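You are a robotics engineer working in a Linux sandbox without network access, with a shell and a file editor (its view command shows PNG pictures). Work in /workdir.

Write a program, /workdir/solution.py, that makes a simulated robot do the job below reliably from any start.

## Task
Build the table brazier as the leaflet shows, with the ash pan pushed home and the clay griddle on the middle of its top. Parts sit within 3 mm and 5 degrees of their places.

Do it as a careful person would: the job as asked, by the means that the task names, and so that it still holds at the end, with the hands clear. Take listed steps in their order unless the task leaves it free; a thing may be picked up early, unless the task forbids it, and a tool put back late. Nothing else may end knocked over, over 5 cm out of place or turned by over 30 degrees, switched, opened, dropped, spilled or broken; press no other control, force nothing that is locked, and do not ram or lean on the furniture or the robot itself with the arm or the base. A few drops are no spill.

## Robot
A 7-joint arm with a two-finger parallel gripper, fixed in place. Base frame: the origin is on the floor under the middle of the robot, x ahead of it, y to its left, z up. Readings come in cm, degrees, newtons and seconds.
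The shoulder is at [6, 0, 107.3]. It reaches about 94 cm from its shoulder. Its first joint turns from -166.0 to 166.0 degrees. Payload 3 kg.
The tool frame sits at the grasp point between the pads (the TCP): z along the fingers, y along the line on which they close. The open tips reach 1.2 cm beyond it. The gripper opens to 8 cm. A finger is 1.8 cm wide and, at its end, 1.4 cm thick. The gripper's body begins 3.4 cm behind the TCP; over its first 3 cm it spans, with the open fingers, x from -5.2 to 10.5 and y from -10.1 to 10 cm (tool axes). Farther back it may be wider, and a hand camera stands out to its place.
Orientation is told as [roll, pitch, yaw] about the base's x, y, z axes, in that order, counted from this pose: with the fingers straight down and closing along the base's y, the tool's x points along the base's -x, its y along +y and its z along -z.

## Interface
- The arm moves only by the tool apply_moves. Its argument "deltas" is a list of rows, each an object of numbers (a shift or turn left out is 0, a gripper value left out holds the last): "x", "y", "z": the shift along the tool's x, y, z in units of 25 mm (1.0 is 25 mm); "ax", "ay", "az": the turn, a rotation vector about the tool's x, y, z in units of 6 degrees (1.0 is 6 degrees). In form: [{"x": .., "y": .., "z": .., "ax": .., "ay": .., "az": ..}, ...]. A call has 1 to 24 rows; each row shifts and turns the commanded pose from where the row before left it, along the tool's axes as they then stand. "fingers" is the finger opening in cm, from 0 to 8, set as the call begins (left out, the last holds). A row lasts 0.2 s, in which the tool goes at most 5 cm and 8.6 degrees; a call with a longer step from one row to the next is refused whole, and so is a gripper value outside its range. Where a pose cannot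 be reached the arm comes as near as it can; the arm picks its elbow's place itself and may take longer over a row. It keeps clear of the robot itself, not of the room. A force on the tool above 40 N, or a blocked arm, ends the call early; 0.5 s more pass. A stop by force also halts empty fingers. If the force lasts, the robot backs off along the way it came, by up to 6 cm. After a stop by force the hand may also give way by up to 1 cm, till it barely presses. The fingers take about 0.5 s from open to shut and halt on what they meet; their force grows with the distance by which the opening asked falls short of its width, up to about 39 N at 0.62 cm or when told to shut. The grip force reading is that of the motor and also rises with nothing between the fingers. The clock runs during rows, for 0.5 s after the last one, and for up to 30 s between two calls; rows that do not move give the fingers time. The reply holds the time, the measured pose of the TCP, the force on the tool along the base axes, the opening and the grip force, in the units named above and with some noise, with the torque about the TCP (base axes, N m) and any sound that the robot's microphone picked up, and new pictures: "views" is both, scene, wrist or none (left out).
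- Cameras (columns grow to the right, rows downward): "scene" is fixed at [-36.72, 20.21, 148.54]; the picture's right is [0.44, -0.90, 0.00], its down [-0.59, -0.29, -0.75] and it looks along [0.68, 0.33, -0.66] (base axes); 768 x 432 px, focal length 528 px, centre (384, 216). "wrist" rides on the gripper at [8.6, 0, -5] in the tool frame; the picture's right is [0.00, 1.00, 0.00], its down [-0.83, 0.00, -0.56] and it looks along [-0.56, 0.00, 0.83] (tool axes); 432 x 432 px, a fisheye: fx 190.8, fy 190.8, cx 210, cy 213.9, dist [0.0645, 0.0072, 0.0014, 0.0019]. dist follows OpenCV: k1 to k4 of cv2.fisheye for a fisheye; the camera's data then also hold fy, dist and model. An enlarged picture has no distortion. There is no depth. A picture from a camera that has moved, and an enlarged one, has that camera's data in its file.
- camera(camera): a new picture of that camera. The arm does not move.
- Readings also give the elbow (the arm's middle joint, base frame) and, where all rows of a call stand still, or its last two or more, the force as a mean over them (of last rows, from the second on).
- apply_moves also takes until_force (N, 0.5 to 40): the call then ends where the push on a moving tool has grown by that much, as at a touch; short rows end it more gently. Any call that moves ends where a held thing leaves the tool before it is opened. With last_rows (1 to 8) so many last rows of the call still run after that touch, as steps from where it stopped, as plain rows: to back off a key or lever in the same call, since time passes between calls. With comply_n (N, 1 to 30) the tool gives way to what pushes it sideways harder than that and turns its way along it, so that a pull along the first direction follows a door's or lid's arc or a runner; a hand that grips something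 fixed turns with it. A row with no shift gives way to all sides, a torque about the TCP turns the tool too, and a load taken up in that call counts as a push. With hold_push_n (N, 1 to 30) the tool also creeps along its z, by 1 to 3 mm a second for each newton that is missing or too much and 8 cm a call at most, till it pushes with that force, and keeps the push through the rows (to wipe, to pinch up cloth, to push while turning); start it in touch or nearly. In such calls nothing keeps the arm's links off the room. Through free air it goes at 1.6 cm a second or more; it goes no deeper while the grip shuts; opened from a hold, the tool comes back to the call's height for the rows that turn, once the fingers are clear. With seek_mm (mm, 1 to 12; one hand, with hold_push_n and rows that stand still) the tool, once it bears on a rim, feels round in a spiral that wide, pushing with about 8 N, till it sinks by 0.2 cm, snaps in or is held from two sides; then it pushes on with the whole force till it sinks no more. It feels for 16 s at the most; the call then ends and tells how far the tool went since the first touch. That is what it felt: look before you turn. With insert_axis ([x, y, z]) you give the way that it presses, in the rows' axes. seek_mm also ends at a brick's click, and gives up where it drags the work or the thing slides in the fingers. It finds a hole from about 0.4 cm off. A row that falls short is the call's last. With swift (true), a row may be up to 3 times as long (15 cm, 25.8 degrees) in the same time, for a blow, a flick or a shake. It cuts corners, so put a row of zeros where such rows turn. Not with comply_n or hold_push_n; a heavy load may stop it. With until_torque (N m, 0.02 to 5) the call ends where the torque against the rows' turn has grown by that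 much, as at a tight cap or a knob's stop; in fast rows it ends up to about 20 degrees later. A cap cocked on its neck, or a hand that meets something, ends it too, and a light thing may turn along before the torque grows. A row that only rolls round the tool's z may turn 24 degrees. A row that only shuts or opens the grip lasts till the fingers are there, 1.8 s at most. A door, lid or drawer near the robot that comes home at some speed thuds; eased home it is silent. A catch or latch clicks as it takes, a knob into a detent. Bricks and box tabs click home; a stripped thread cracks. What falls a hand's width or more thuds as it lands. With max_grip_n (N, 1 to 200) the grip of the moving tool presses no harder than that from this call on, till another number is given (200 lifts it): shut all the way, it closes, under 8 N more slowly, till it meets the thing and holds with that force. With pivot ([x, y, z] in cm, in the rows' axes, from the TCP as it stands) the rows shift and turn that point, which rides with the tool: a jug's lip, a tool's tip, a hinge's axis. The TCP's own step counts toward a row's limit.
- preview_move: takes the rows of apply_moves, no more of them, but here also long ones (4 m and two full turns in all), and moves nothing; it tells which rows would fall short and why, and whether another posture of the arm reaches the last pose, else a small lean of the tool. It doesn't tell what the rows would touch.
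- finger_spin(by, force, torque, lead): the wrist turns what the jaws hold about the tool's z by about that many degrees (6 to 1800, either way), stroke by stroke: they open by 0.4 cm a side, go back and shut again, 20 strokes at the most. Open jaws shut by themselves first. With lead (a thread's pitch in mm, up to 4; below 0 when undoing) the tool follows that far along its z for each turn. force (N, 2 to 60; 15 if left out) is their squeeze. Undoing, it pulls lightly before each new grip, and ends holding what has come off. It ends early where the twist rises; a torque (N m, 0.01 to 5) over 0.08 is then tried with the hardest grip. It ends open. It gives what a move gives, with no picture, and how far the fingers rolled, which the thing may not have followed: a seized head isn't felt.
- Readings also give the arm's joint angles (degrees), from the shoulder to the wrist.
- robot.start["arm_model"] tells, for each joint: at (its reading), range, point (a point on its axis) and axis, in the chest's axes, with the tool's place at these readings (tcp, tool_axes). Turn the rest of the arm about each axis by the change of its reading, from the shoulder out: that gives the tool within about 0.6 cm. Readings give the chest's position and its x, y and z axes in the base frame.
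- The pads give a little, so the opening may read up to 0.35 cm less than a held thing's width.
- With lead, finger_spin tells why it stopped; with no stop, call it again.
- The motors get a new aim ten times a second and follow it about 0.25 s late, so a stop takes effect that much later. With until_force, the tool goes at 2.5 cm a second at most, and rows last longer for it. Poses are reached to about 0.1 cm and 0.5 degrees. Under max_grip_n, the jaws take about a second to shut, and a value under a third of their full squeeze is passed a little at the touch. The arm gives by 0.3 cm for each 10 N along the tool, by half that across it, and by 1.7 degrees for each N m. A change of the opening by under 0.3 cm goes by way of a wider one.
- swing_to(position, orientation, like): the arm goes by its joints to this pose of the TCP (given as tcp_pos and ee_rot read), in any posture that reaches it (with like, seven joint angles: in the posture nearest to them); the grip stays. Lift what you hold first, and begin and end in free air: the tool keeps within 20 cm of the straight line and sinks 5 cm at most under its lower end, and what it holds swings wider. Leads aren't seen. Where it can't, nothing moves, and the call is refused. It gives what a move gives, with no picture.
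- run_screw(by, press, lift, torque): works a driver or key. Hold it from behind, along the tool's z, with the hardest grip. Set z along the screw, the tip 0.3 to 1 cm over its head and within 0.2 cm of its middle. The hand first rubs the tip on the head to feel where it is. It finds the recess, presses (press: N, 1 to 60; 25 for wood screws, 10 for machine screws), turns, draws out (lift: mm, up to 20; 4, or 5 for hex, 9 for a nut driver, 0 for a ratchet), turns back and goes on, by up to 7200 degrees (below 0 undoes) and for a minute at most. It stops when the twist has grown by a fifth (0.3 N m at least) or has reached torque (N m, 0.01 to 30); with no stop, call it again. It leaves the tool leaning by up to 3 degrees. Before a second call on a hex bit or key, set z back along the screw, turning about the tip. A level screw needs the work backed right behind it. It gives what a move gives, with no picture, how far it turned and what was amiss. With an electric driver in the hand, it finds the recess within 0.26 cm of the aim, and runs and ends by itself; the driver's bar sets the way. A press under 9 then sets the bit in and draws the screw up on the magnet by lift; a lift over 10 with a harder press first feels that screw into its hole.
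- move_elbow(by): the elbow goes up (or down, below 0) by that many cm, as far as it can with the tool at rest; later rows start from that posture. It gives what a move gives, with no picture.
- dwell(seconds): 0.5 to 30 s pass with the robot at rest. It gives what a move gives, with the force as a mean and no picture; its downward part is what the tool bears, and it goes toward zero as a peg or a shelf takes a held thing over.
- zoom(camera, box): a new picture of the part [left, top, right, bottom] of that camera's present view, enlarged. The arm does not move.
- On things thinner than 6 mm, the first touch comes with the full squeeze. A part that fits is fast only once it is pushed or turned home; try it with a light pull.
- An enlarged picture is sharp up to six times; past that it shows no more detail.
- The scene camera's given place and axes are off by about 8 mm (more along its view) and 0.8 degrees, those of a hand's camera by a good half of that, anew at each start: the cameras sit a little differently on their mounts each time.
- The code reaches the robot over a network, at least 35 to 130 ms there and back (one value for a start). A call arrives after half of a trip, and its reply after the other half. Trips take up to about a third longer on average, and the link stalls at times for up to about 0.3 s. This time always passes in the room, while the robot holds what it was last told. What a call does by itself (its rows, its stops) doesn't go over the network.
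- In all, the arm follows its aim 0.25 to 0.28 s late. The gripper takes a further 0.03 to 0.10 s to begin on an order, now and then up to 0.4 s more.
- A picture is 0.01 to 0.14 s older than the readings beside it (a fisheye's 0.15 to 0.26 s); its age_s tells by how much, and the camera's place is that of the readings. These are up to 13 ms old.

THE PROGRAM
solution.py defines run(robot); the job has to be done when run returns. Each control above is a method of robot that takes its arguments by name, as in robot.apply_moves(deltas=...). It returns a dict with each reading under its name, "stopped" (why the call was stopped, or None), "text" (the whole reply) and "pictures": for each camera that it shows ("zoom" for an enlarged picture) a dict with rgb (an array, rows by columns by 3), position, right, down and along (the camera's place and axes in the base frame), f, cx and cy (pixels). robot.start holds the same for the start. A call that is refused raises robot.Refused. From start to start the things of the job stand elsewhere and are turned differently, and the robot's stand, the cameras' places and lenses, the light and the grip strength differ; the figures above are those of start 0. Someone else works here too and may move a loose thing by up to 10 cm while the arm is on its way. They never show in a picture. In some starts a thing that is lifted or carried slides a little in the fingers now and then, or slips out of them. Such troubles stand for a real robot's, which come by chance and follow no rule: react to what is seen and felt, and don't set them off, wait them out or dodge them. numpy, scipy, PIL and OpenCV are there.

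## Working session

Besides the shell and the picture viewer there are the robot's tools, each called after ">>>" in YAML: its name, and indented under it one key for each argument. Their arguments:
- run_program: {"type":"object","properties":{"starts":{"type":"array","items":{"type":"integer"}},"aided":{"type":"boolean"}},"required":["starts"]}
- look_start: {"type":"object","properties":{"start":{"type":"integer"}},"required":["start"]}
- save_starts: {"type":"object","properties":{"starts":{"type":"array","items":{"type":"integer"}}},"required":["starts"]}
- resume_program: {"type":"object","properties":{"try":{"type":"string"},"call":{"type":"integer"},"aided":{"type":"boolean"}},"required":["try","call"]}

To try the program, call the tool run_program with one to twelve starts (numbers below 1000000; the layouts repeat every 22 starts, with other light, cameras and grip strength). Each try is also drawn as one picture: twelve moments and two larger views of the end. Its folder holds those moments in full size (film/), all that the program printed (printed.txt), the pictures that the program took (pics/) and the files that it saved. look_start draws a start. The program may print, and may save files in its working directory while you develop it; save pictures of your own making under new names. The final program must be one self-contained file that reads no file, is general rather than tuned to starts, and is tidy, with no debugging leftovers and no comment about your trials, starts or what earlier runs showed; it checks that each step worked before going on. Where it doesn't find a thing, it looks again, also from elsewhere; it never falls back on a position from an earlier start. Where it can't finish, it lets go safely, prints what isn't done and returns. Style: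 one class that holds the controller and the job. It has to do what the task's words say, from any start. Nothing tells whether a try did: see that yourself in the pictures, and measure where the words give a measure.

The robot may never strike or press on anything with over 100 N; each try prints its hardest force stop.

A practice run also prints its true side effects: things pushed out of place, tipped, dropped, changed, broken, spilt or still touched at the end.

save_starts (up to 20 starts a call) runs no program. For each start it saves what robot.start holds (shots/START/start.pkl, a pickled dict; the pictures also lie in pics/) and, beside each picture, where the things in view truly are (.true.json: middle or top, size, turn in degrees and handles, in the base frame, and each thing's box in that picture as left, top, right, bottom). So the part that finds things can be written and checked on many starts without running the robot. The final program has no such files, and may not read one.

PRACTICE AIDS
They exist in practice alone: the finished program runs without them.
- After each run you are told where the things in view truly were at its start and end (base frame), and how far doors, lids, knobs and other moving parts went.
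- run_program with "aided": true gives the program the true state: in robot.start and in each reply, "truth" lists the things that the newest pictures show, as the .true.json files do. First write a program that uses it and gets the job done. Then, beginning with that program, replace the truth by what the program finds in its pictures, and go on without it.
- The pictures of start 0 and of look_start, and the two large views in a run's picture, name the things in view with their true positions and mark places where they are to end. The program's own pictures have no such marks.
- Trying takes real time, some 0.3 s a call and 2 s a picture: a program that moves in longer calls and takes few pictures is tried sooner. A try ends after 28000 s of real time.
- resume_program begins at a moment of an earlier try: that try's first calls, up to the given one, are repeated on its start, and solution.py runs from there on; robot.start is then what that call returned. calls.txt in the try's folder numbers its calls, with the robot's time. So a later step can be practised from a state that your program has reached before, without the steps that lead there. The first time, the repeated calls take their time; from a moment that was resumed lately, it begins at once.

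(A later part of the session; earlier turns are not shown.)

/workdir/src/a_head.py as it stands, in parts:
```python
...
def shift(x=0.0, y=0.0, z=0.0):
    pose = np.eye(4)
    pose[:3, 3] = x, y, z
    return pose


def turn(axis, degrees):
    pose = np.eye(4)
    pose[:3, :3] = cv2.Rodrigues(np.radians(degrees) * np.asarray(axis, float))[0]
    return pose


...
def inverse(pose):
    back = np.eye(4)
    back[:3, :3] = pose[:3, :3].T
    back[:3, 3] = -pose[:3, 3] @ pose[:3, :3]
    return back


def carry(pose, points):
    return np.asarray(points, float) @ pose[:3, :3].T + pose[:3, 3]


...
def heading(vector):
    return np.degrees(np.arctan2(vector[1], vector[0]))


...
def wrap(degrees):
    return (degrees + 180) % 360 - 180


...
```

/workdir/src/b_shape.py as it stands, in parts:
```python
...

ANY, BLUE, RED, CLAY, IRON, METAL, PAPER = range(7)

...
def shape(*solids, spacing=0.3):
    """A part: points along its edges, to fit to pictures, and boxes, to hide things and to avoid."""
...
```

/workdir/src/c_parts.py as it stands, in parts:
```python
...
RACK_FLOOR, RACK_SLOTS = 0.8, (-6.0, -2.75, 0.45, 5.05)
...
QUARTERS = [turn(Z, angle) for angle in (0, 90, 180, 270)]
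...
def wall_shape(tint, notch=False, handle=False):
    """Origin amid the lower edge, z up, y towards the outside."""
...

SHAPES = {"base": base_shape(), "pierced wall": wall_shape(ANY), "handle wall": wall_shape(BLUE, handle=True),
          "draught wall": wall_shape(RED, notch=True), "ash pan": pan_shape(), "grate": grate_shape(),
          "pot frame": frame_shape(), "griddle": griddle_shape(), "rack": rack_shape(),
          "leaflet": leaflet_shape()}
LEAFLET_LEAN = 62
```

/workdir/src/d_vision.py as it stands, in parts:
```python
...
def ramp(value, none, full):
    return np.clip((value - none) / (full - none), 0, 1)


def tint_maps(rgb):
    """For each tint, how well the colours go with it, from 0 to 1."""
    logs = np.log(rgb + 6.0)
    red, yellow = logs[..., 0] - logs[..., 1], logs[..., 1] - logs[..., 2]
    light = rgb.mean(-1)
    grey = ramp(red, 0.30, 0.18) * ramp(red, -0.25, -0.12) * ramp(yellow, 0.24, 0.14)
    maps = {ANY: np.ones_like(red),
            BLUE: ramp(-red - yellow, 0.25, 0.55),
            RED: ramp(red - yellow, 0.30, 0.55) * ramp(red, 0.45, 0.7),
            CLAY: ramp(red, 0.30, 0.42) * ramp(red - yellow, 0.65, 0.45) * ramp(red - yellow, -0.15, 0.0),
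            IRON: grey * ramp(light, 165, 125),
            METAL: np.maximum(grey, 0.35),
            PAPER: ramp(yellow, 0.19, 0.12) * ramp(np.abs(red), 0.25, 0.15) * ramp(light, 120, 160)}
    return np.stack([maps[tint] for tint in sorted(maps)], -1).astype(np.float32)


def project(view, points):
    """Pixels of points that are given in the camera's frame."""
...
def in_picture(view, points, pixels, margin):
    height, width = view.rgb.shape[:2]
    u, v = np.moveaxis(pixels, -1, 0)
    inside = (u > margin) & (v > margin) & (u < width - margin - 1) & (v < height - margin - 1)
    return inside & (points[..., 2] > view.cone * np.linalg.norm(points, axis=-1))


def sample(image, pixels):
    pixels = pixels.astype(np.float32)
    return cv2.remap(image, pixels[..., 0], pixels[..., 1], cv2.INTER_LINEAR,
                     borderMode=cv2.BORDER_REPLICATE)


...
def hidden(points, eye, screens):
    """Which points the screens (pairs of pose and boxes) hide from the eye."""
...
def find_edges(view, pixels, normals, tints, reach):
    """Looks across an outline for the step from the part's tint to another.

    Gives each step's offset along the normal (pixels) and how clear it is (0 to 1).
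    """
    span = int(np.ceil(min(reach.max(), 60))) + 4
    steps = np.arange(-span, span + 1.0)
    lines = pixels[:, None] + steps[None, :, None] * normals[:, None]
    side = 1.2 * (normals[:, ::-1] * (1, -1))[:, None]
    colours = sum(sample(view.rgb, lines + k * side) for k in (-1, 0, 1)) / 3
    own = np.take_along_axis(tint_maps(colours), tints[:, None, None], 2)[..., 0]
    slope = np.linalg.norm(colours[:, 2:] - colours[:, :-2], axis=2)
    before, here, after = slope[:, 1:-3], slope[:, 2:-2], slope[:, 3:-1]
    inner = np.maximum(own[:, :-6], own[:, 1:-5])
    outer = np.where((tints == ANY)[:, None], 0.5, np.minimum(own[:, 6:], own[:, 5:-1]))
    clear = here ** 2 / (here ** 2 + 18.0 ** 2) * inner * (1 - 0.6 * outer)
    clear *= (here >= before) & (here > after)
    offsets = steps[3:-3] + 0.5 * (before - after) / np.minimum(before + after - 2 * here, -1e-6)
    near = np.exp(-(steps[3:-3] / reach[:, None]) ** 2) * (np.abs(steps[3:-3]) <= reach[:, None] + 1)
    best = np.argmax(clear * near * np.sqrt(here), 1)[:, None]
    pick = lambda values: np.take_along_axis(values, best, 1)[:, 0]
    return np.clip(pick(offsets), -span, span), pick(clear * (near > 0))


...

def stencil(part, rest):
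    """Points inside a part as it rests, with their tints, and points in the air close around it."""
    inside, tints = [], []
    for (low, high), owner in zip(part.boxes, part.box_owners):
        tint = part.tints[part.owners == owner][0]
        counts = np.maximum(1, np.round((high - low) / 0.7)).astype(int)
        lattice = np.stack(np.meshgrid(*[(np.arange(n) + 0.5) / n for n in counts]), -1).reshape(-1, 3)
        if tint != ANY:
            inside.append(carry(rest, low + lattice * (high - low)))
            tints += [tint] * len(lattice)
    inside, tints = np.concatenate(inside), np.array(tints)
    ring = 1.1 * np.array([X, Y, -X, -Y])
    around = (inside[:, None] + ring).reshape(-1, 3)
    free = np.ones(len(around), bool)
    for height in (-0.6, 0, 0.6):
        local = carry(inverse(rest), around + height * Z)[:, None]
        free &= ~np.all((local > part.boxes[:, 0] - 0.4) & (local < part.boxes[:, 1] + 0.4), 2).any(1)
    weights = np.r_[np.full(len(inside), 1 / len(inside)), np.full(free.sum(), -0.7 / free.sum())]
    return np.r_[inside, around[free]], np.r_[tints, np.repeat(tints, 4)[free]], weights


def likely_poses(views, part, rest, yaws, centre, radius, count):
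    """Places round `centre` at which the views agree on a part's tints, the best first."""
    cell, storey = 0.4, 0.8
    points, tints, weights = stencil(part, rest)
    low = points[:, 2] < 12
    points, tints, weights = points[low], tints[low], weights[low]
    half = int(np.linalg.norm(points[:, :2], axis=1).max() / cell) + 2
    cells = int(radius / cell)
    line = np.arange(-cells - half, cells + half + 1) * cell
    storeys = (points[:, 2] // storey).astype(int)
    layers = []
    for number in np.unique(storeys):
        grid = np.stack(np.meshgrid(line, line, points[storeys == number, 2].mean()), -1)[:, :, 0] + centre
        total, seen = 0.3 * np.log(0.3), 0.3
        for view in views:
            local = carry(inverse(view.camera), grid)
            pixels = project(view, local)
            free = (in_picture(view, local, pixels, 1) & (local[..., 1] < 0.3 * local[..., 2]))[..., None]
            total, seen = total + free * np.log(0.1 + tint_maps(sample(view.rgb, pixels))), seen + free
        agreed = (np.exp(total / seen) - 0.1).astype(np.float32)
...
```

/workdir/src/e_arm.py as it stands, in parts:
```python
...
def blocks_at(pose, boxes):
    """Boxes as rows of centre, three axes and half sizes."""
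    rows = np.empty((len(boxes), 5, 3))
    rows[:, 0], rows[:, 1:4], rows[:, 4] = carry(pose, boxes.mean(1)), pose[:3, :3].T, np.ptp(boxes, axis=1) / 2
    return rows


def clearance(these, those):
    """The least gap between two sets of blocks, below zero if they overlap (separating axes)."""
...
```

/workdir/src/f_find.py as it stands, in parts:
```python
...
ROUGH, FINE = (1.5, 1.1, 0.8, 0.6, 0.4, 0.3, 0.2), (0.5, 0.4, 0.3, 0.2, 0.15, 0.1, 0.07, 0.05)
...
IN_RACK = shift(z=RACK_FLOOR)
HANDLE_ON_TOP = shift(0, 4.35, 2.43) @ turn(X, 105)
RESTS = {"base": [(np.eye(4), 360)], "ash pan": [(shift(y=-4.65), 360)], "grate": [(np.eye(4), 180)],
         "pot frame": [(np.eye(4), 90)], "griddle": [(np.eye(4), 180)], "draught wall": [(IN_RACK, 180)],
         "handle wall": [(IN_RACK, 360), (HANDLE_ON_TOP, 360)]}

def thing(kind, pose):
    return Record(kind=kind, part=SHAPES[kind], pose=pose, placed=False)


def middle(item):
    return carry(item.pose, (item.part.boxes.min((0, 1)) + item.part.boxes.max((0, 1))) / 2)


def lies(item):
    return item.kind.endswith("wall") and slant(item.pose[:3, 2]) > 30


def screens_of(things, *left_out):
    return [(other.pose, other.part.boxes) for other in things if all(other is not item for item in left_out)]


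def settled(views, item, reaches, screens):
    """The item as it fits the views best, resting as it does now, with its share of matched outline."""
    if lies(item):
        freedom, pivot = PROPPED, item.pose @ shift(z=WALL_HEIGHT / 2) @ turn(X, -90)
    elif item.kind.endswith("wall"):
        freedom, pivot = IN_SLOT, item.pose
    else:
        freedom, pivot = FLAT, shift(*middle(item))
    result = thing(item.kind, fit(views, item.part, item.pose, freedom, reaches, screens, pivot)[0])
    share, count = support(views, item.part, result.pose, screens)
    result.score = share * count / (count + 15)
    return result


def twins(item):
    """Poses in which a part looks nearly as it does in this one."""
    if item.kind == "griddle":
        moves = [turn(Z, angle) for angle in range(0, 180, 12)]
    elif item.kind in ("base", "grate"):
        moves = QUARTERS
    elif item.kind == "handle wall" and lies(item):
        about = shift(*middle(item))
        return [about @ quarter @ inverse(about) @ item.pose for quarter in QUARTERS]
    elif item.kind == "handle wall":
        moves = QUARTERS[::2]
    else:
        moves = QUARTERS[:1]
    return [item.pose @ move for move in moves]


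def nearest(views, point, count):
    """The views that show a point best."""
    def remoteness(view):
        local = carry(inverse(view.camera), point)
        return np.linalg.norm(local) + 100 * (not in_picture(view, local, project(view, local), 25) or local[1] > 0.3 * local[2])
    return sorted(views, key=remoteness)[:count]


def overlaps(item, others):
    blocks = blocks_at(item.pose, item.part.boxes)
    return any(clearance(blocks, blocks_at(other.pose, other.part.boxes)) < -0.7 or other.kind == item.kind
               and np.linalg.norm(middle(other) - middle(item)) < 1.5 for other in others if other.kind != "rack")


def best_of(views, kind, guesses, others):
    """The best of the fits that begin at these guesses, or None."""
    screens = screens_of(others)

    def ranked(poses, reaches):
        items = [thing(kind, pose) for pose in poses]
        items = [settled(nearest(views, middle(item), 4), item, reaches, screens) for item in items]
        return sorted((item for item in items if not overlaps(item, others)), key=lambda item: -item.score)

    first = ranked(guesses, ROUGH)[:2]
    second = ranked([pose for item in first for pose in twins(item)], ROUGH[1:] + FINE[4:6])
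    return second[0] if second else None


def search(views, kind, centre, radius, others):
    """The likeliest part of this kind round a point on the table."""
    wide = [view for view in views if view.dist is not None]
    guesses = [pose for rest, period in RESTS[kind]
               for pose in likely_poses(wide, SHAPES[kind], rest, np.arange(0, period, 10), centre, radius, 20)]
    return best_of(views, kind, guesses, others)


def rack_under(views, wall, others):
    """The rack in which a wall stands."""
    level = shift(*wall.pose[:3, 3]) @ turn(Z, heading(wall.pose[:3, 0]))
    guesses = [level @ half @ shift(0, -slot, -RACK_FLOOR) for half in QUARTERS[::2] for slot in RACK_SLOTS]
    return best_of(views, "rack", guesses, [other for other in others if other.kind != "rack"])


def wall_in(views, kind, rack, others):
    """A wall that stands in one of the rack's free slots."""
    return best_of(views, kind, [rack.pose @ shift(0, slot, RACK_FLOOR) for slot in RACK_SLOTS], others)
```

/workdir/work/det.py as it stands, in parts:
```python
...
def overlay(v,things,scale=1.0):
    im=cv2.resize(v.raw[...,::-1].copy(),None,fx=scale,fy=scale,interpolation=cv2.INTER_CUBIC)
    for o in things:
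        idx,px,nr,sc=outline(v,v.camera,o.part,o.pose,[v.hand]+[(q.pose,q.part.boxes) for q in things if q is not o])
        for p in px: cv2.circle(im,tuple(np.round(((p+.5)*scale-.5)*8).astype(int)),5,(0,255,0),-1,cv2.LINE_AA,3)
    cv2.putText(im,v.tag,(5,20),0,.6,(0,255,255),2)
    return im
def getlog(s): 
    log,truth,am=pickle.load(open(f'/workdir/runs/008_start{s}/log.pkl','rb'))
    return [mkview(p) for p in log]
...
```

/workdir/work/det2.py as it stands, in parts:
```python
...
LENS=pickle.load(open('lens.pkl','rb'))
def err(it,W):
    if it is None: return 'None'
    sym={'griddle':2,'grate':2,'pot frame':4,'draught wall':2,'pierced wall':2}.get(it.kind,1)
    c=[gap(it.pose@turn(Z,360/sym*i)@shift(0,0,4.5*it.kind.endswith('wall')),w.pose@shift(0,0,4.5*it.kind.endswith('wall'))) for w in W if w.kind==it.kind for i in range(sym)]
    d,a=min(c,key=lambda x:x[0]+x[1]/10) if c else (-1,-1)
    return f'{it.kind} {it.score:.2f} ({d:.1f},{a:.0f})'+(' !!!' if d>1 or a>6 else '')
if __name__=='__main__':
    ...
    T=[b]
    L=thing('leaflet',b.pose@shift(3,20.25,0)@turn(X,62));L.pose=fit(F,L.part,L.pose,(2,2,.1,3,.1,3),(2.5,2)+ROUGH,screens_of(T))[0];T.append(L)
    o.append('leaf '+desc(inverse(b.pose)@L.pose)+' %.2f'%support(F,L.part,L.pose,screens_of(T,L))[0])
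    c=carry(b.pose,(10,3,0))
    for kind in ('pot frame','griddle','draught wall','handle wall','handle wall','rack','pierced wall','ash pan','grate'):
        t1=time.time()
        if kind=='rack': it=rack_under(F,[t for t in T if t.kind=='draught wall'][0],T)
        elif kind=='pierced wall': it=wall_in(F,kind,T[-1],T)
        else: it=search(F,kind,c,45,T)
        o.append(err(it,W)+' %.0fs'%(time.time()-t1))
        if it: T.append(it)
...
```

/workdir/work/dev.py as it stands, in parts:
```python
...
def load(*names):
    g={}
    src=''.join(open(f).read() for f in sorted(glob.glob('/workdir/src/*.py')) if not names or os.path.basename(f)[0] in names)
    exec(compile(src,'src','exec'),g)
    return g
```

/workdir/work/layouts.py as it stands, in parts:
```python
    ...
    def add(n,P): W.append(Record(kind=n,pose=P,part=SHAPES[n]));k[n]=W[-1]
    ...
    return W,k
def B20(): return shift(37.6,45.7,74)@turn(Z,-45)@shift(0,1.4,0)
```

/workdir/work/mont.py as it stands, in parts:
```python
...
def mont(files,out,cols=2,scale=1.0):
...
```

View /workdir/work/ov13.png

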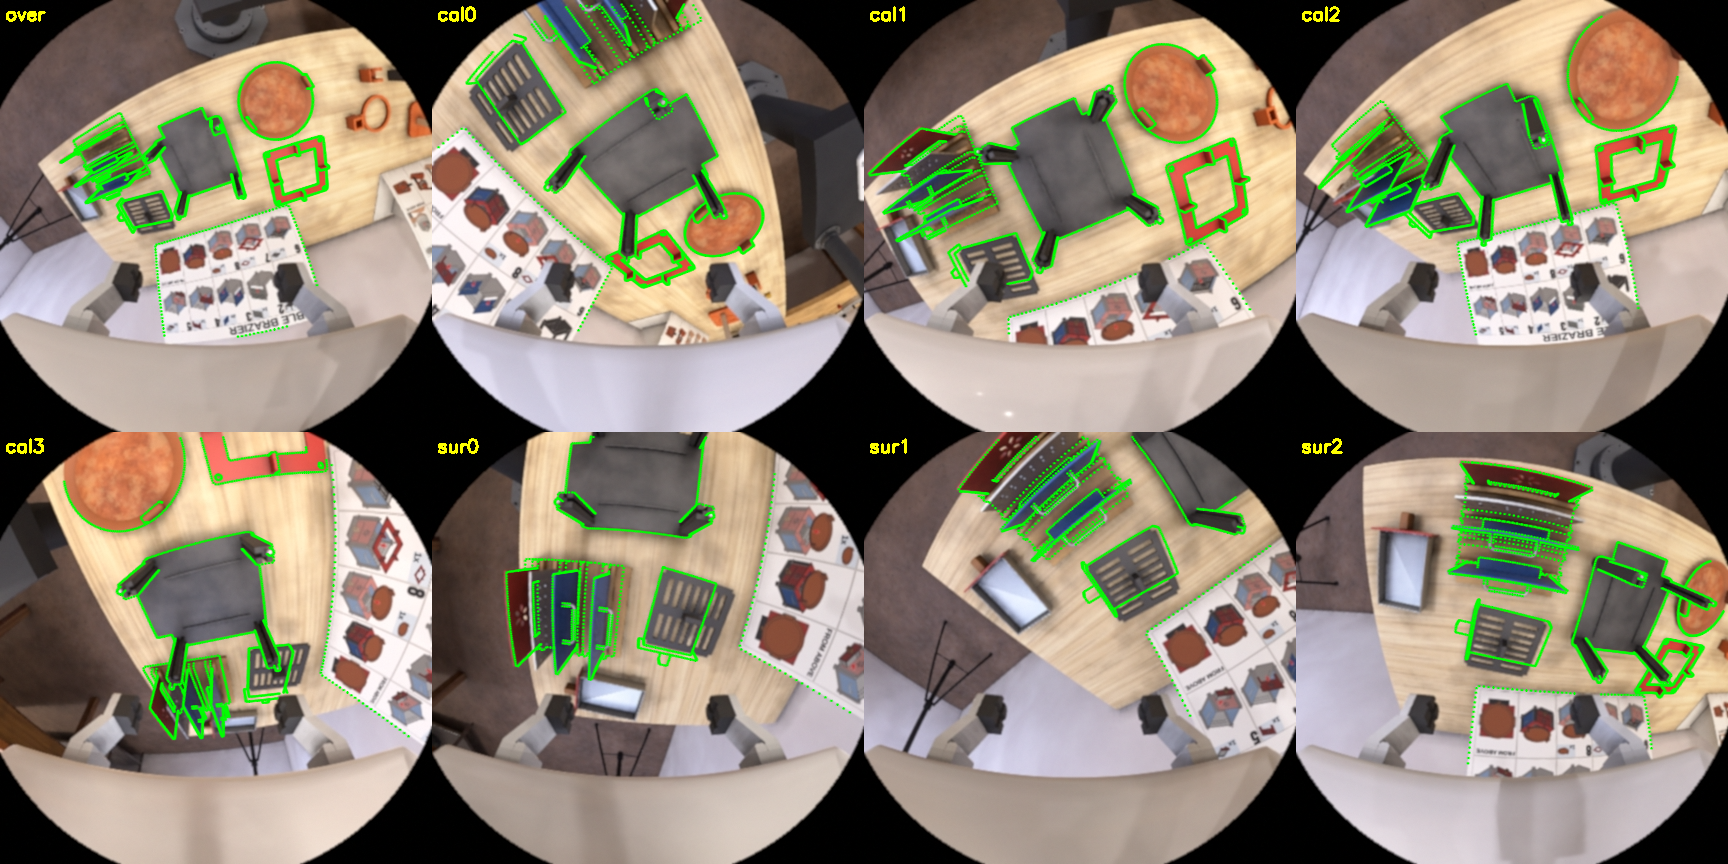

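```bash
cd /workdir/work; python3 - <<'E'
import re
p='../src/d_vision.py';s=open(p).read()
s=s.replace('''            PAPER: ramp(yellow, 0.19, 0.12) * ramp(np.abs(red), 0.25, 0.15) * ramp(light, 120, 160)}
''','''            PAPER: ramp(yellow, 0.19, 0.12) * ramp(np.abs(red), 0.25, 0.15) * ramp(light, 120, 160),
            STEEL: ramp(-red - yellow, 0.55, 0.3) * ramp(red, 0.75, 0.5)}
''')
s=s.replace("np.where((tints == ANY)[:, None], 0.5,","np.where(np.isin(tints, (ANY, STEEL))[:, None], 0.5,")
i=s.index('def stencil')
s=s[:i]+'''def stencil(part, rest):
    """Points inside a part as it rests, with their tints, and points in the air close around it."""
    inside, tints = [], []
    for (low, high), owner in zip(part.boxes, part.box_owners):
        tint = part.tints[part.owners == owner][0]
        counts = np.maximum(1, np.round((high - low) / 0.7)).astype(int)
        lattice = np.stack(np.meshgrid(*[(np.arange(n) + 0.5) / n for n in counts]), -1).reshape(-1, 3)
        if tint != ANY:
            inside.append(carry(rest, low + lattice * (high - low)))
            tints += [tint] * len(lattice)
    inside, tints = np.concatenate(inside), np.array(tints)
    share = np.bincount(tints)[tints] ** -0.8
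    around = (inside[:, None] + 1.1 * np.array([X, Y, -X, -Y])).reshape(-1, 3)
    free = np.ones(len(around), bool)
    for height in (-0.6, 0, 0.6):
        local = carry(inverse(rest), around + height * Z)[:, None]
        free &= ~np.all((local > part.boxes[:, 0] - 0.4) & (local < part.boxes[:, 1] + 0.4), 2).any(1)
    against = np.repeat(share, 4)[free]
    weights = np.r_[share / share.sum(), -0.5 * against / against.sum()]
    return np.r_[inside, around[free]], np.r_[tints, np.repeat(tints, 4)[free]], weights


def uncovered(view, screens):
    """1 for the pixels that show none of the screens, else 0."""
    mask = np.ones(view.rgb.shape[:2], np.float32)
    lattice = np.array(list(product((0, 0.5, 1), repeat=3)))
    for pose, boxes in screens:
        for low, high in boxes:
            points = carry(inverse(view.camera) @ pose, low + lattice * (high - low))
            pixels = project(view, points[points[:, 2] > 0])
            if len(pixels) > 2:
                cv2.fillConvexPoly(mask, cv2.convexHull(np.round(pixels).astype(np.int32)), 0)
    return mask


def likely_poses(views, part, rest, yaws, centre, radius, screens, count=20):
    """Places round `centre` at which the views agree on a part's tints, the best first."""
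    cell, storey = 0.4, 0.8
    points, tints, weights = stencil(part, rest)
    half = int(np.linalg.norm(points[:, :2], axis=1).max() / cell) + 2
    cells = int(radius / cell)
    line = np.arange(-cells - half, cells + half + 1) * cell
    storeys = (points[:, 2] // storey).astype(int)
    maps = [(np.log(0.1 + tint_maps(view.rgb)), uncovered(view, screens + [view.hand])) for view in views]
    layers = []
    for number, tint in set(zip(storeys, tints)):
        chosen = (storeys == number) & (tints == tint)
        grid = np.stack(np.meshgrid(line, line, points[chosen, 2].mean()), -1)[:, :, 0] + centre
        total, seen = 0.3 * np.log(0.2), 0.3
        for view, (logs, mask) in zip(views, maps):
            local = carry(inverse(view.camera), grid)
            pixels = project(view, local)
            vote = sample(mask, pixels) * in_picture(view, local, pixels, 1)
            total, seen = total + vote * sample(logs[..., tint], pixels), seen + vote
        layers.append(((np.exp(total / seen) - 0.1).astype(np.float32), chosen))
    peaks = []
    for yaw in yaws:
        spots = np.round(carry(turn(Z, yaw), points)[:, :2] / cell).astype(int) + half
        score = 0
        for layer, chosen in layers:
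            mask = np.zeros((2 * half + 1, 2 * half + 1), np.float32)
            np.add.at(mask, (spots[chosen, 1], spots[chosen, 0]), weights[chosen])
            score = score + cv2.matchTemplate(layer, mask, cv2.TM_CCORR)
        for row, column in np.argwhere((score == cv2.dilate(score, np.ones((5, 5)))) & (score > 0.1)):
            place = centre + cell * np.array([column - cells, row - cells, 0])
            peaks.append((score[row, column], yaw, place))
    kept = []
    for score, yaw, place in sorted(peaks, key=lambda peak: -peak[0]):
        if all(np.linalg.norm(place - other) > 1.5 or abs(wrap(yaw - angle)) > 16 for angle, other in kept):
            kept.append((yaw, place))
            if len(kept) == count:
                break
    return [shift(*place) @ turn(Z, yaw) @ rest for yaw, place in kept]
'''
open(p,'w').write(s)
p='../src/b_shape.py';s=open(p).read()
s=s.replace("METAL, PAPER = range(7)","METAL, PAPER, STEEL = range(8)");open(p,'w').write(s)
p='../src/c_parts.py';s=open(p).read()
s=s.replace("wall_shape(ANY)","wall_shape(STEEL)").replace("LEAFLET_LEAN = 62","LEAFLET = shift(3, 20.3, 0.45) @ turn(X, 60.6)      # where it leans, seen from the base");open(p,'w').write(s)
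p='../src/f_find.py';s=open(p).read()
i=s.index('def overlaps')
s=s[:i]+'''def overlaps(item, others):
    """Does the item take up room that another thing has?"""
    blocks = blocks_at(item.pose, item.part.boxes)
    return any(np.linalg.norm(middle(other) - middle(item)) < 1.5
               or clearance(blocks, blocks_at(other.pose, other.part.boxes)) < -0.7
               for other in others if "rack" not in (item.kind, other.kind))


def best_of(views, kind, guesses, others):
    """The best of the fits that begin at these guesses, or None."""
    screens = screens_of(others)

    def ranked(poses, reaches):
        items = [thing(kind, pose) for pose in poses]
        items = [settled(nearest(views, middle(item), 4), item, reaches, screens) for item in items]
        return sorted((item for item in items if not overlaps(item, others)), key=lambda item: -item.score)

    first = ranked(guesses, ROUGH)[:2]
    second = ranked([pose for item in first for pose in twins(item)], ROUGH[1:] + FINE[4:6])
    return second[0] if second else None


def search(views, kind, centre, radius, others):
    """The likeliest part of this kind round a point on the table, or None."""
    wide = [view for view in views if view.dist is not None]
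    screens = screens_of([other for other in others if other.kind != "rack"])
    guesses = [pose for rest, period in RESTS.get(kind, ())
               for pose in likely_poses(wide, SHAPES[kind], rest, np.arange(0, period, 10), centre, radius, screens)]
    racked = [other for other in others if other.kind.endswith("wall") and not lies(other) and not other.placed]
    for wall in racked[:1]:
        level = shift(*wall.pose[:3, 3]) @ turn(Z, heading(wall.pose[:3, 0]))
        for half in QUARTERS[::2]:
            if kind == "rack":
                guesses += [level @ half @ shift(0, -slot, -RACK_FLOOR) for slot in RACK_SLOTS]
            elif kind.endswith("wall"):
                guesses += [level @ shift(y=y) @ half for y in np.arange(-12, 12.1, 1.2) if abs(y) > 2]
    if kind == "base":
        guesses += [pose @ turn(Z, angle) for pose in guesses[:3] for angle in range(10, 90, 10)]
    return best_of(views, kind, guesses, others)
'''
open(p,'w').write(s)
s=open('det2.py').read()
s=s.replace("shift(3,20.25,0)@turn(X,62)","LEAFLET").replace("'handle wall','handle wall','rack','pierced wall','ash pan','grate'","'pierced wall','handle wall','handle wall','rack','grate','ash pan'")
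s=s.replace("""        if kind=='rack': it=rack_under(F,[t for t in T if t.kind=='draught wall'][0],T)
        elif kind=='pierced wall': it=wall_in(F,kind,T[-1],T)
        else: it=""","        it=").replace("    o.append('leaf ","    #o.append('leaf ").replace("+' %.0fs'%(time.time()-t1)","")
open('det2.py','w').write(s)
s=open('layouts.py').read().replace("shift(3,20.25,0)@turn(X,62)","LEAFLET").replace("37.6,45.7","37.2,46.4");open('layouts.py','w').write(s)
E
export OMP_NUM_THREADS=1; python3 det2.py 0 2 3 4 6 8 > o1.txt 2>&1 & python3 det2.py 10 13 14 18 20 21 > o2.txt 2>&1; wait; cat o1.txt o2.txt
```

```text
0 28s base 0.80 (0.8,0) | pot frame 0.83 (0.1,0) | griddle 0.83 (0.1,1) | draught wall 0.52 (0.2,1) | pierced wall 0.73 (3.0,1) !!! | handle wall 0.85 (0.2,1) | handle wall 0.32 (2.8,2) !!! | rack 0.68 (0.2,0) | grate 0.86 (0.2,0) | ash pan 0.48 (11.8,179) !!!
2 30s base 0.87 (0.3,0) | pot frame 0.87 (0.1,0) | griddle 0.90 (0.1,1) | draught wall 0.59 (0.1,1) | pierced wall 0.70 (0.3,3) | handle wall 0.94 (0.1,1) | handle wall 0.60 (0.1,2) | rack 0.78 (0.2,0) | grate 0.93 (0.2,0) | ash pan 0.47 (0.1,1)
3 41s base 0.86 (0.4,0) | pot frame 0.80 (0.1,0) | griddle 0.84 (0.1,0) | draught wall 0.64 (0.2,1) | pierced wall 0.71 (0.4,3) | handle wall 0.96 (0.1,0) | handle wall 0.64 (0.2,2) | rack 0.77 (0.2,0) | grate 0.91 (0.1,0) | ash pan 0.52 (0.2,0)
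4 43s base 0.85 (0.8,0) | pot frame 0.85 (0.2,0) | griddle 0.82 (0.1,1) | draught wall 0.56 (0.2,0) | pierced wall 0.72 (0.2,0) | handle wall 0.88 (0.2,1) | handle wall 0.85 (0.2,6) !!! | rack 0.78 (0.1,0) | grate 0.86 (0.1,0) | ash pan 0.65 (0.2,1)
6 32s base 0.72 (1.1,0) !!! | pot frame 0.89 (0.1,0) | griddle 0.82 (0.1,1) | draught wall 0.57 (0.1,1) | pierced wall 0.66 (0.1,1) | handle wall 0.93 (0.2,2) | handle wall 0.92 (0.1,1) | rack 0.83 (0.1,0) | grate 0.87 (0.2,0) | ash pan 0.54 (0.2,1)
8 46s base 0.91 (0.5,0) | pot frame 0.84 (0.2,0) | griddle 0.81 (0.2,0) | draught wall 0.39 (0.3,1) | pierced wall 0.63 (0.2,1) | handle wall 0.80 (0.2,4) | handle wall 0.78 (0.2,4) | rack 0.82 (0.2,0) | grate 0.87 (0.3,0) | ash pan 0.62 (0.3,1)
10 29s base 0.82 (0.2,0) | pot frame 0.83 (0.3,0) | griddle 0.85 (0.3,1) | draught wall 0.52 (0.3,1) | pierced wall 0.70 (0.2,2) | handle wall 0.89 (0.3,1) | handle wall 0.73 (0.1,2) | rack 0.77 (0.3,0) | grate 0.81 (0.3,0) | ash pan 0.53 (0.2,1)
13 31s base 0.83 (0.3,1) | pot frame 0.82 (0.1,0) | griddle 0.80 (0.1,0) | draught wall 0.47 (0.2,1) | pierced wall 0.56 (7.8,2) !!! | handle wall 0.53 (0.0,1) | handle wall 0.28 (1.8,2) !!! | rack 0.53 (1.3,179) !!! | grate 0.93 (0.1,0) | ash pan 0.51 (0.1,1)
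14 37s base 0.77 (0.7,1) | pot frame 0.82 (0.2,0) | griddle 0.84 (0.3,0) | draught wall 0.55 (0.1,2) | pierced wall 0.63 (0.1,2) | handle wall 0.80 (0.2,1) | handle wall 0.61 (0.3,2) | rack 0.69 (0.1,1) | grate 0.95 (0.2,0) | ash pan 0.54 (0.1,0)
18 43s base 0.73 (1.0,1) !!! | pot frame 0.82 (0.3,0) | griddle 0.77 (0.2,1) | draught wall 0.51 (0.1,1) | pierced wall 0.75 (3.0,2) !!! | handle wall 0.84 (0.2,0) | handle wall 0.47 (29.6,130) !!! | rack 0.67 (0.2,0) | grate 0.89 (0.1,0) | ash pan 0.47 (0.1,0)
20 43s base 0.90 (0.2,0) | pot frame 0.83 (0.3,0) | griddle 0.81 (0.2,2) | draught wall 0.48 (0.3,0) | pierced wall 0.52 (1.2,3) !!! | handle wall 0.94 (0.2,1) | handle wall 0.94 (0.2,2) | rack 0.77 (0.2,0) | grate 0.73 (0.4,1) | ash pan 0.62 (0.2,0)
21 38s base 0.88 (0.7,0) | pot frame 0.79 (0.3,0) | griddle 0.79 (0.2,0) | draught wall 0.48 (0.4,3) | pierced wall 0.71 (0.5,4) | handle wall 0.84 (0.2,0) | handle wall 0.53 (0.1,2) | rack 0.52 (1.5,180) !!! | grate 0.95 (0.2,1) | ash pan 0.54 (0.2,1)
```

```bash
cd /workdir/work; python3 - <<'E'
p='../src/d_vision.py';s=open(p).read()
i=s.index('def stencil');j=s.index('def uncovered')
s=s[:i]+'''def filling(part):
    """Points inside a part, with their tints and their weights."""
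    inside, tints = [], []
    for (low, high), owner in zip(part.boxes, part.box_owners):
        counts = np.maximum(1, np.round((high - low) / 0.7)).astype(int)
        lattice = np.stack(np.meshgrid(*[(np.arange(n) + 0.5) / n for n in counts]), -1).reshape(-1, 3)
        inside.append(low + lattice * (high - low))
        tints += [part.tints[part.owners == owner][0]] * len(lattice)
    inside, tints = np.concatenate(inside), np.array(tints)
    weights = np.bincount(tints)[tints] ** -0.8 * np.select([tints == ANY, tints == METAL], [0.001, 0.4], 1)
    return inside, tints, weights / weights.sum()


def tinted(views, part, pose, screens):
    """How well the colours where a part should show go with its tints, from 0 to 1."""
    points, tints, weights = (values[::3] for values in filling(part))
    points, total, seen = carry(pose, points), 0.0, 1e-3
    for view in views:
        local = carry(inverse(view.camera), points)
        pixels = project(view, local)
        vote = weights * in_picture(view, local, pixels, 1) * ~hidden(points, view.camera[:3, 3], screens + [view.hand])
        total += vote @ tint_maps(sample(view.rgb, pixels[None]))[0, np.arange(len(tints)), tints]
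        seen += vote.sum()
    return total / seen


def stencil(part, rest):
    """Points that should show a resting part's tints, and, weighted below zero, points that should not."""
    inside, tints, weights = filling(part)
    inside = carry(rest, inside)
    around = (inside[:, None] + 1.1 * np.array([X, Y, -X, -Y])).reshape(-1, 3)
    free = np.ones(len(around), bool)
    for height in (-0.6, 0, 0.6):
        local = carry(inverse(rest), around + height * Z)[:, None]
        free &= ~np.all((local > part.boxes[:, 0] - 0.4) & (local < part.boxes[:, 1] + 0.4), 2).any(1)
    against = np.repeat(weights, 4)[free]
    return (np.r_[inside, around[free]], np.r_[tints, np.repeat(tints, 4)[free]],
            np.r_[weights, -0.5 * against / against.sum()])


'''+s[j:]
open(p,'w').write(s)
p='../src/f_find.py';s=open(p).read()
s=s.replace("""    result.score = share * count / (count + 15)
""","""    result.tint = tinted(views, item.part, result.pose, screens)
    result.score = share * count / (count + 15) * ramp(result.tint, 0, 0.7)
""")
s=s.replace('''    else:
        moves = QUARTERS[:1]''','''    elif item.kind == "ash pan":
        moves = [np.eye(4), shift(y=12) @ turn(Z, 180)]
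    else:
        moves = QUARTERS[:1]''')
open(p,'w').write(s)
s=open('det2.py').read()
s=s.replace("{it.score:.2f} ","{it.score:.2f}/{it.tint:.2f} ").replace("{it.kind}","{it.kind[:5]}");open('det2.py','w').write(s)
E
export OMP_NUM_THREADS=1; python3 det2.py 0 2 3 4 6 8 > o1.txt 2>&1 & python3 det2.py 10 13 14 18 20 21 > o2.txt 2>&1; wait; cat o1.txt o2.txt
```

```text
0 42s base 0.80/0.89 (0.8,0) | pot f 0.83/0.88 (0.1,0) | gridd 0.83/1.00 (0.1,1) | draug 0.33/0.44 (0.2,1) | pierc 0.73/0.77 (3.0,1) !!! | handl 0.85/0.93 (0.2,1) | handl 0.16/0.35 (2.8,2) !!! | rack 0.68/1.00 (0.2,0) | grate 0.86/0.88 (0.2,0) | ash p 0.47/0.59 (0.2,1)
2 47s base 0.87/0.89 (0.3,0) | pot f 0.87/0.95 (0.1,0) | gridd 0.90/0.99 (0.1,1) | draug 0.44/0.52 (0.1,1) | pierc 0.70/1.00 (0.3,3) | handl 0.94/0.94 (0.1,1) | handl 0.53/0.62 (0.1,2) | rack 0.78/1.00 (0.2,0) | grate 0.93/0.81 (0.2,0) | ash p 0.43/0.59 (0.1,1)
3 39s base 0.86/0.99 (0.4,0) | pot f 0.80/0.89 (0.1,0) | gridd 0.84/0.96 (0.1,0) | draug 0.52/0.57 (0.2,1) | pierc 0.71/1.00 (0.4,3) | handl 0.96/0.95 (0.1,0) | handl 0.50/0.54 (0.2,2) | rack 0.77/1.00 (0.2,0) | grate 0.91/0.96 (0.1,0) | ash p 0.34/0.45 (0.2,0)
4 46s base 0.85/0.98 (0.8,0) | pot f 0.85/0.92 (0.2,0) | gridd 0.82/1.00 (0.1,1) | draug 0.48/0.59 (0.2,0) | pierc 0.72/1.00 (0.1,0) | handl 0.88/0.94 (0.2,1) | handl 0.85/0.87 (0.2,6) !!! | rack 0.78/1.00 (0.1,0) | grate 0.86/0.90 (0.1,0) | ash p 0.60/0.64 (0.2,1)
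6 40s base 0.72/1.00 (1.1,0) !!! | pot f 0.89/0.97 (0.1,0) | gridd 0.82/0.99 (0.1,1) | draug 0.37/0.46 (0.1,1) | pierc 0.66/1.00 (0.1,1) | handl 0.93/0.95 (0.2,2) | handl 0.92/0.94 (0.1,1) | rack 0.83/1.00 (0.1,0) | grate 0.87/0.93 (0.2,0) | ash p 0.37/0.48 (0.2,1)
8 47s base 0.91/0.96 (0.5,0) | pot f 0.84/0.87 (0.2,0) | gridd 0.81/0.98 (0.2,0) | draug 0.24/0.46 (0.5,4) | pierc 0.75/1.00 (0.4,3) | handl 0.80/0.94 (0.2,4) | handl 0.78/0.97 (0.2,4) | rack 0.60/1.00 (0.8,0) | grate 0.87/0.95 (0.3,0) | ash p 0.44/0.49 (0.3,1)
10 47s base 0.82/0.96 (0.2,0) | pot f 0.83/0.87 (0.3,0) | gridd 0.85/0.99 (0.3,1) | draug 0.41/0.56 (0.3,1) | pierc 0.70/1.00 (0.2,2) | handl 0.89/0.94 (0.3,1) | handl 0.67/0.64 (0.1,2) | rack 0.77/1.00 (0.3,0) | grate 0.81/0.98 (0.3,0) | ash p 0.35/0.47 (0.2,1)
13 43s base 0.83/0.98 (0.3,1) | pot f 0.82/0.86 (0.1,0) | gridd 0.80/0.98 (0.1,0) | draug 0.32/0.48 (0.2,1) | pierc 0.63/0.88 (0.5,2) | handl 0.48/0.64 (0.0,1) | handl 0.41/0.58 (0.2,2) | rack 0.57/1.00 (0.2,1) | grate 0.93/0.97 (0.1,0) | ash p 0.31/0.43 (0.1,1)
14 46s base 0.77/1.00 (0.7,1) | pot f 0.82/0.93 (0.2,0) | gridd 0.84/0.98 (0.3,0) | draug 0.37/0.48 (0.1,2) | pierc 0.63/0.98 (0.1,2) | handl 0.80/0.95 (0.2,1) | handl 0.48/0.56 (0.3,2) | rack 0.69/1.00 (0.1,1) | grate 0.95/0.90 (0.2,0) | ash p 0.38/0.50 (0.1,0)
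18 48s base 0.73/0.88 (1.0,1) !!! | pot f 0.82/0.86 (0.3,0) | gridd 0.77/0.99 (0.2,1) | draug 0.39/0.51 (0.0,0) | pierc 0.75/0.87 (3.0,2) !!! | handl 0.84/0.93 (0.2,0) | handl 0.52/0.95 (34.2,120) !!! | rack 0.68/1.00 (0.2,0) | grate 0.89/0.74 (0.1,0) | ash p 0.37/0.55 (0.1,0)
20 46s base 0.90/0.97 (0.2,0) | pot f 0.83/0.88 (0.3,0) | gridd 0.81/0.99 (0.2,2) | draug 0.25/0.36 (0.3,0) | pierc 0.52/1.00 (1.2,3) !!! | handl 0.94/0.94 (0.2,1) | handl 0.94/0.96 (0.2,2) | rack 0.77/1.00 (0.2,0) | grate 0.73/0.95 (0.4,1) | ash p 0.48/0.54 (0.3,0)
21 39s base 0.88/0.94 (0.7,0) | pot f 0.79/0.83 (0.3,0) | gridd 0.79/0.98 (0.2,0) | draug 0.32/0.47 (0.4,3) | pierc 0.71/1.00 (0.5,4) | handl 0.84/0.94 (0.2,0) | handl 0.45/0.60 (0.1,2) | rack 0.52/1.00 (1.5,180) !!! | grate 0.95/0.89 (0.2,1) | ash p 0.35/0.59 (1.0,1) !!!
```

```bash
cd /workdir/work; cat > t1.py <<'E'
from det2 import *
ims=[]
for s,i in((18,-1),(18,-3),(0,-1),(20,-3)):
    V=getlog(s);v=V[i];v.camera=v.nominal@LENS[s][1]
    T=[thing(*a) for a in pickle.load(open(f'found{s}.pkl','rb'))]
    m=tint_maps(v.rgb)
    ims+=[v.raw[...,::-1].copy(),overlay(v,T),(255*m[...,[BLUE,CLAY,RED]]).astype(np.uint8)]
mont(ims,'m1.png',3,1.2)
E
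python3 t1.py
```

```text
(no output)
```

View /workdir/work/m1.png

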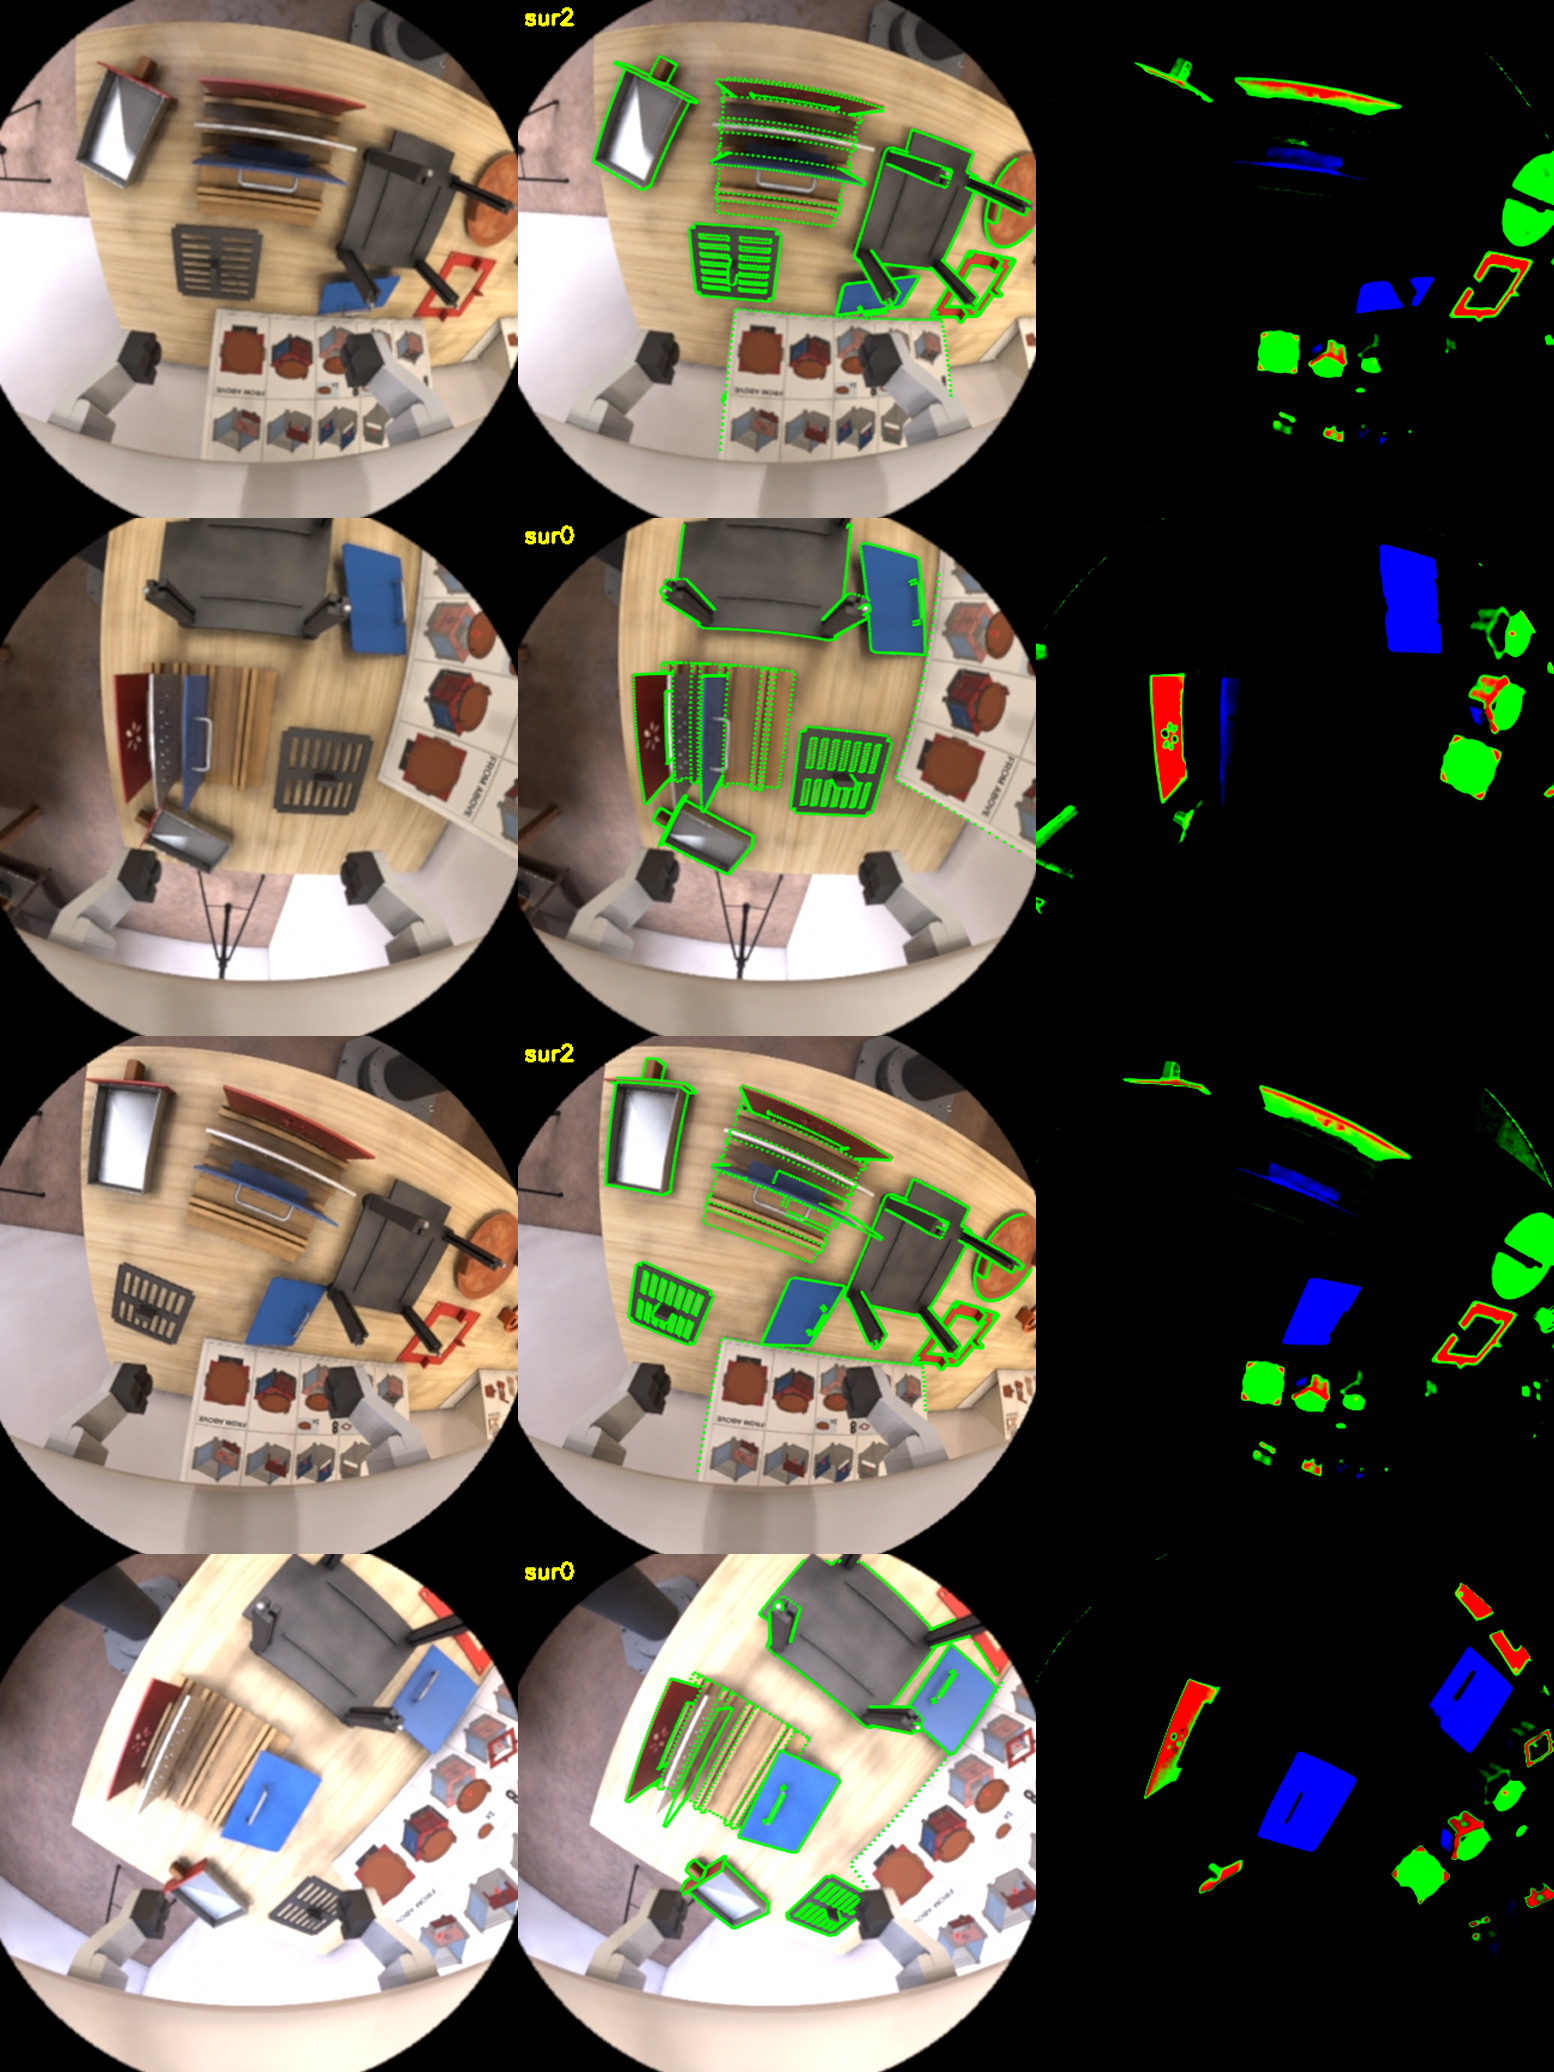

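```bash
cd /workdir/work; python3 - <<'E'
p='../src/d_vision.py';s=open(p).read()
s=s.replace("BLUE: ramp(-red - yellow, 0.25, 0.55)","BLUE: ramp(-red - yellow, 0.05, 0.35)").replace("RED: ramp(red - yellow, 0.30, 0.55) * ramp(red, 0.45, 0.7)","RED: ramp(red - yellow, 0.15, 0.4) * ramp(red, 0.3, 0.55)")
open(p,'w').write(s)
p='../src/f_find.py';s=open(p).read()
s=s.replace('''"handle wall": [(IN_RACK, 360), (HANDLE_ON_TOP, 360)]''','''"handle wall": [(HANDLE_ON_TOP, 360)]''')
open(p,'w').write(s)
s=open('det2.py').read()
s=s.replace("'pierced wall','handle wall','handle wall',","'handle wall','handle wall','pierced wall',");open('det2.py','w').write(s)
E
export OMP_NUM_THREADS=1; python3 det2.py 0 2 3 4 6 8 > o1.txt 2>&1 & python3 det2.py 10 13 14 18 20 21 > o2.txt 2>&1; wait; cat o1.txt o2.txt | cut -d'|' -f4-
```

```text
 draug 0.66/0.71 (0.2,0) | handl 0.88/0.94 (0.2,1) | handl 0.58/0.64 (0.0,2) | pierc 0.62/1.00 (6.8,7) !!! | rack 0.66/1.00 (0.2,0) | grate 0.86/0.88 (0.2,0) | ash p 0.58/0.70 (0.2,1)
 draug 0.71/0.83 (0.1,1) | handl 0.96/0.97 (0.1,1) | handl 0.72/0.78 (0.2,2) | pierc 0.73/1.00 (0.3,3) | rack 0.78/1.00 (0.1,1) | grate 0.93/0.81 (0.2,0) | ash p 0.59/0.80 (0.1,1)
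 draug 0.72/0.80 (0.2,1) | handl 0.97/0.97 (0.1,0) | handl 0.68/0.78 (0.1,2) | pierc 0.66/0.99 (0.4,3) | rack 0.79/1.00 (0.2,0) | grate 0.91/0.96 (0.1,0) | ash p 0.50/0.61 (0.2,0)
 draug 0.67/0.81 (0.2,1) | handl 0.89/0.95 (0.2,1) | handl 0.82/0.90 (0.2,6) !!! | pierc 0.69/1.00 (0.1,0) | rack 0.78/1.00 (0.1,0) | grate 0.86/0.90 (0.1,0) | ash p 0.66/0.75 (0.2,1)
 draug 0.73/0.76 (0.1,1) | handl 0.93/0.96 (0.2,2) | handl 0.92/0.95 (0.1,1) | pierc 0.65/1.00 (0.1,1) | rack 0.83/1.00 (0.1,0) | grate 0.87/0.93 (0.2,0) | ash p 0.56/0.63 (0.2,0)
 draug 0.47/0.60 (0.2,1) | handl 0.81/0.95 (0.2,4) | handl 0.79/0.99 (0.2,4) | pierc 0.63/1.00 (0.2,1) | rack 0.82/1.00 (0.2,0) | grate 0.87/0.95 (0.3,0) | ash p 0.63/0.62 (0.3,1)
 draug 0.54/0.72 (0.3,1) | handl 0.90/0.96 (0.3,1) | handl 0.81/0.84 (0.1,2) | pierc 0.70/1.00 (0.2,2) | rack 0.77/1.00 (0.3,0) | grate 0.81/0.98 (0.3,0) | ash p 0.53/0.60 (0.2,1)
 draug 0.57/0.70 (0.2,1) | handl 0.64/0.76 (0.2,2) | handl 0.59/0.83 (0.1,1) | pierc 0.64/0.98 (0.5,2) | rack 0.55/1.00 (0.2,1) | grate 0.93/0.97 (0.1,0) | ash p 0.42/0.54 (0.1,1)
 draug 0.67/0.73 (0.1,1) | handl 0.83/0.97 (0.2,1) | handl 0.73/0.78 (0.3,2) | pierc 0.61/0.99 (0.1,2) | rack 0.69/1.00 (0.1,1) | grate 0.95/0.90 (0.2,0) | ash p 0.49/0.59 (0.1,0)
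 draug 0.62/0.75 (0.0,1) | handl 0.85/0.95 (0.2,0) | handl 0.60/0.62 (0.2,2) | pierc 0.70/1.00 (0.1,2) | rack 0.75/1.00 (0.2,0) | grate 0.89/0.74 (0.1,0) | ash p 0.51/0.69 (0.1,0)
 draug 0.69/0.77 (0.2,0) | handl 0.95/0.96 (0.2,1) | handl 0.94/0.97 (0.2,2) | pierc 0.47/1.00 (1.5,7) !!! | rack 0.75/1.00 (0.2,0) | grate 0.73/0.95 (0.4,1) | ash p 0.56/0.61 (0.3,0)
 draug 0.55/0.69 (0.3,1) | handl 0.85/0.96 (0.2,0) | handl 0.59/0.78 (0.1,1) | pierc 0.72/1.00 (0.4,4) | rack 0.52/1.00 (1.5,180) !!! | grate 0.95/0.89 (0.2,1) | ash p 0.53/0.71 (0.5,0)
```

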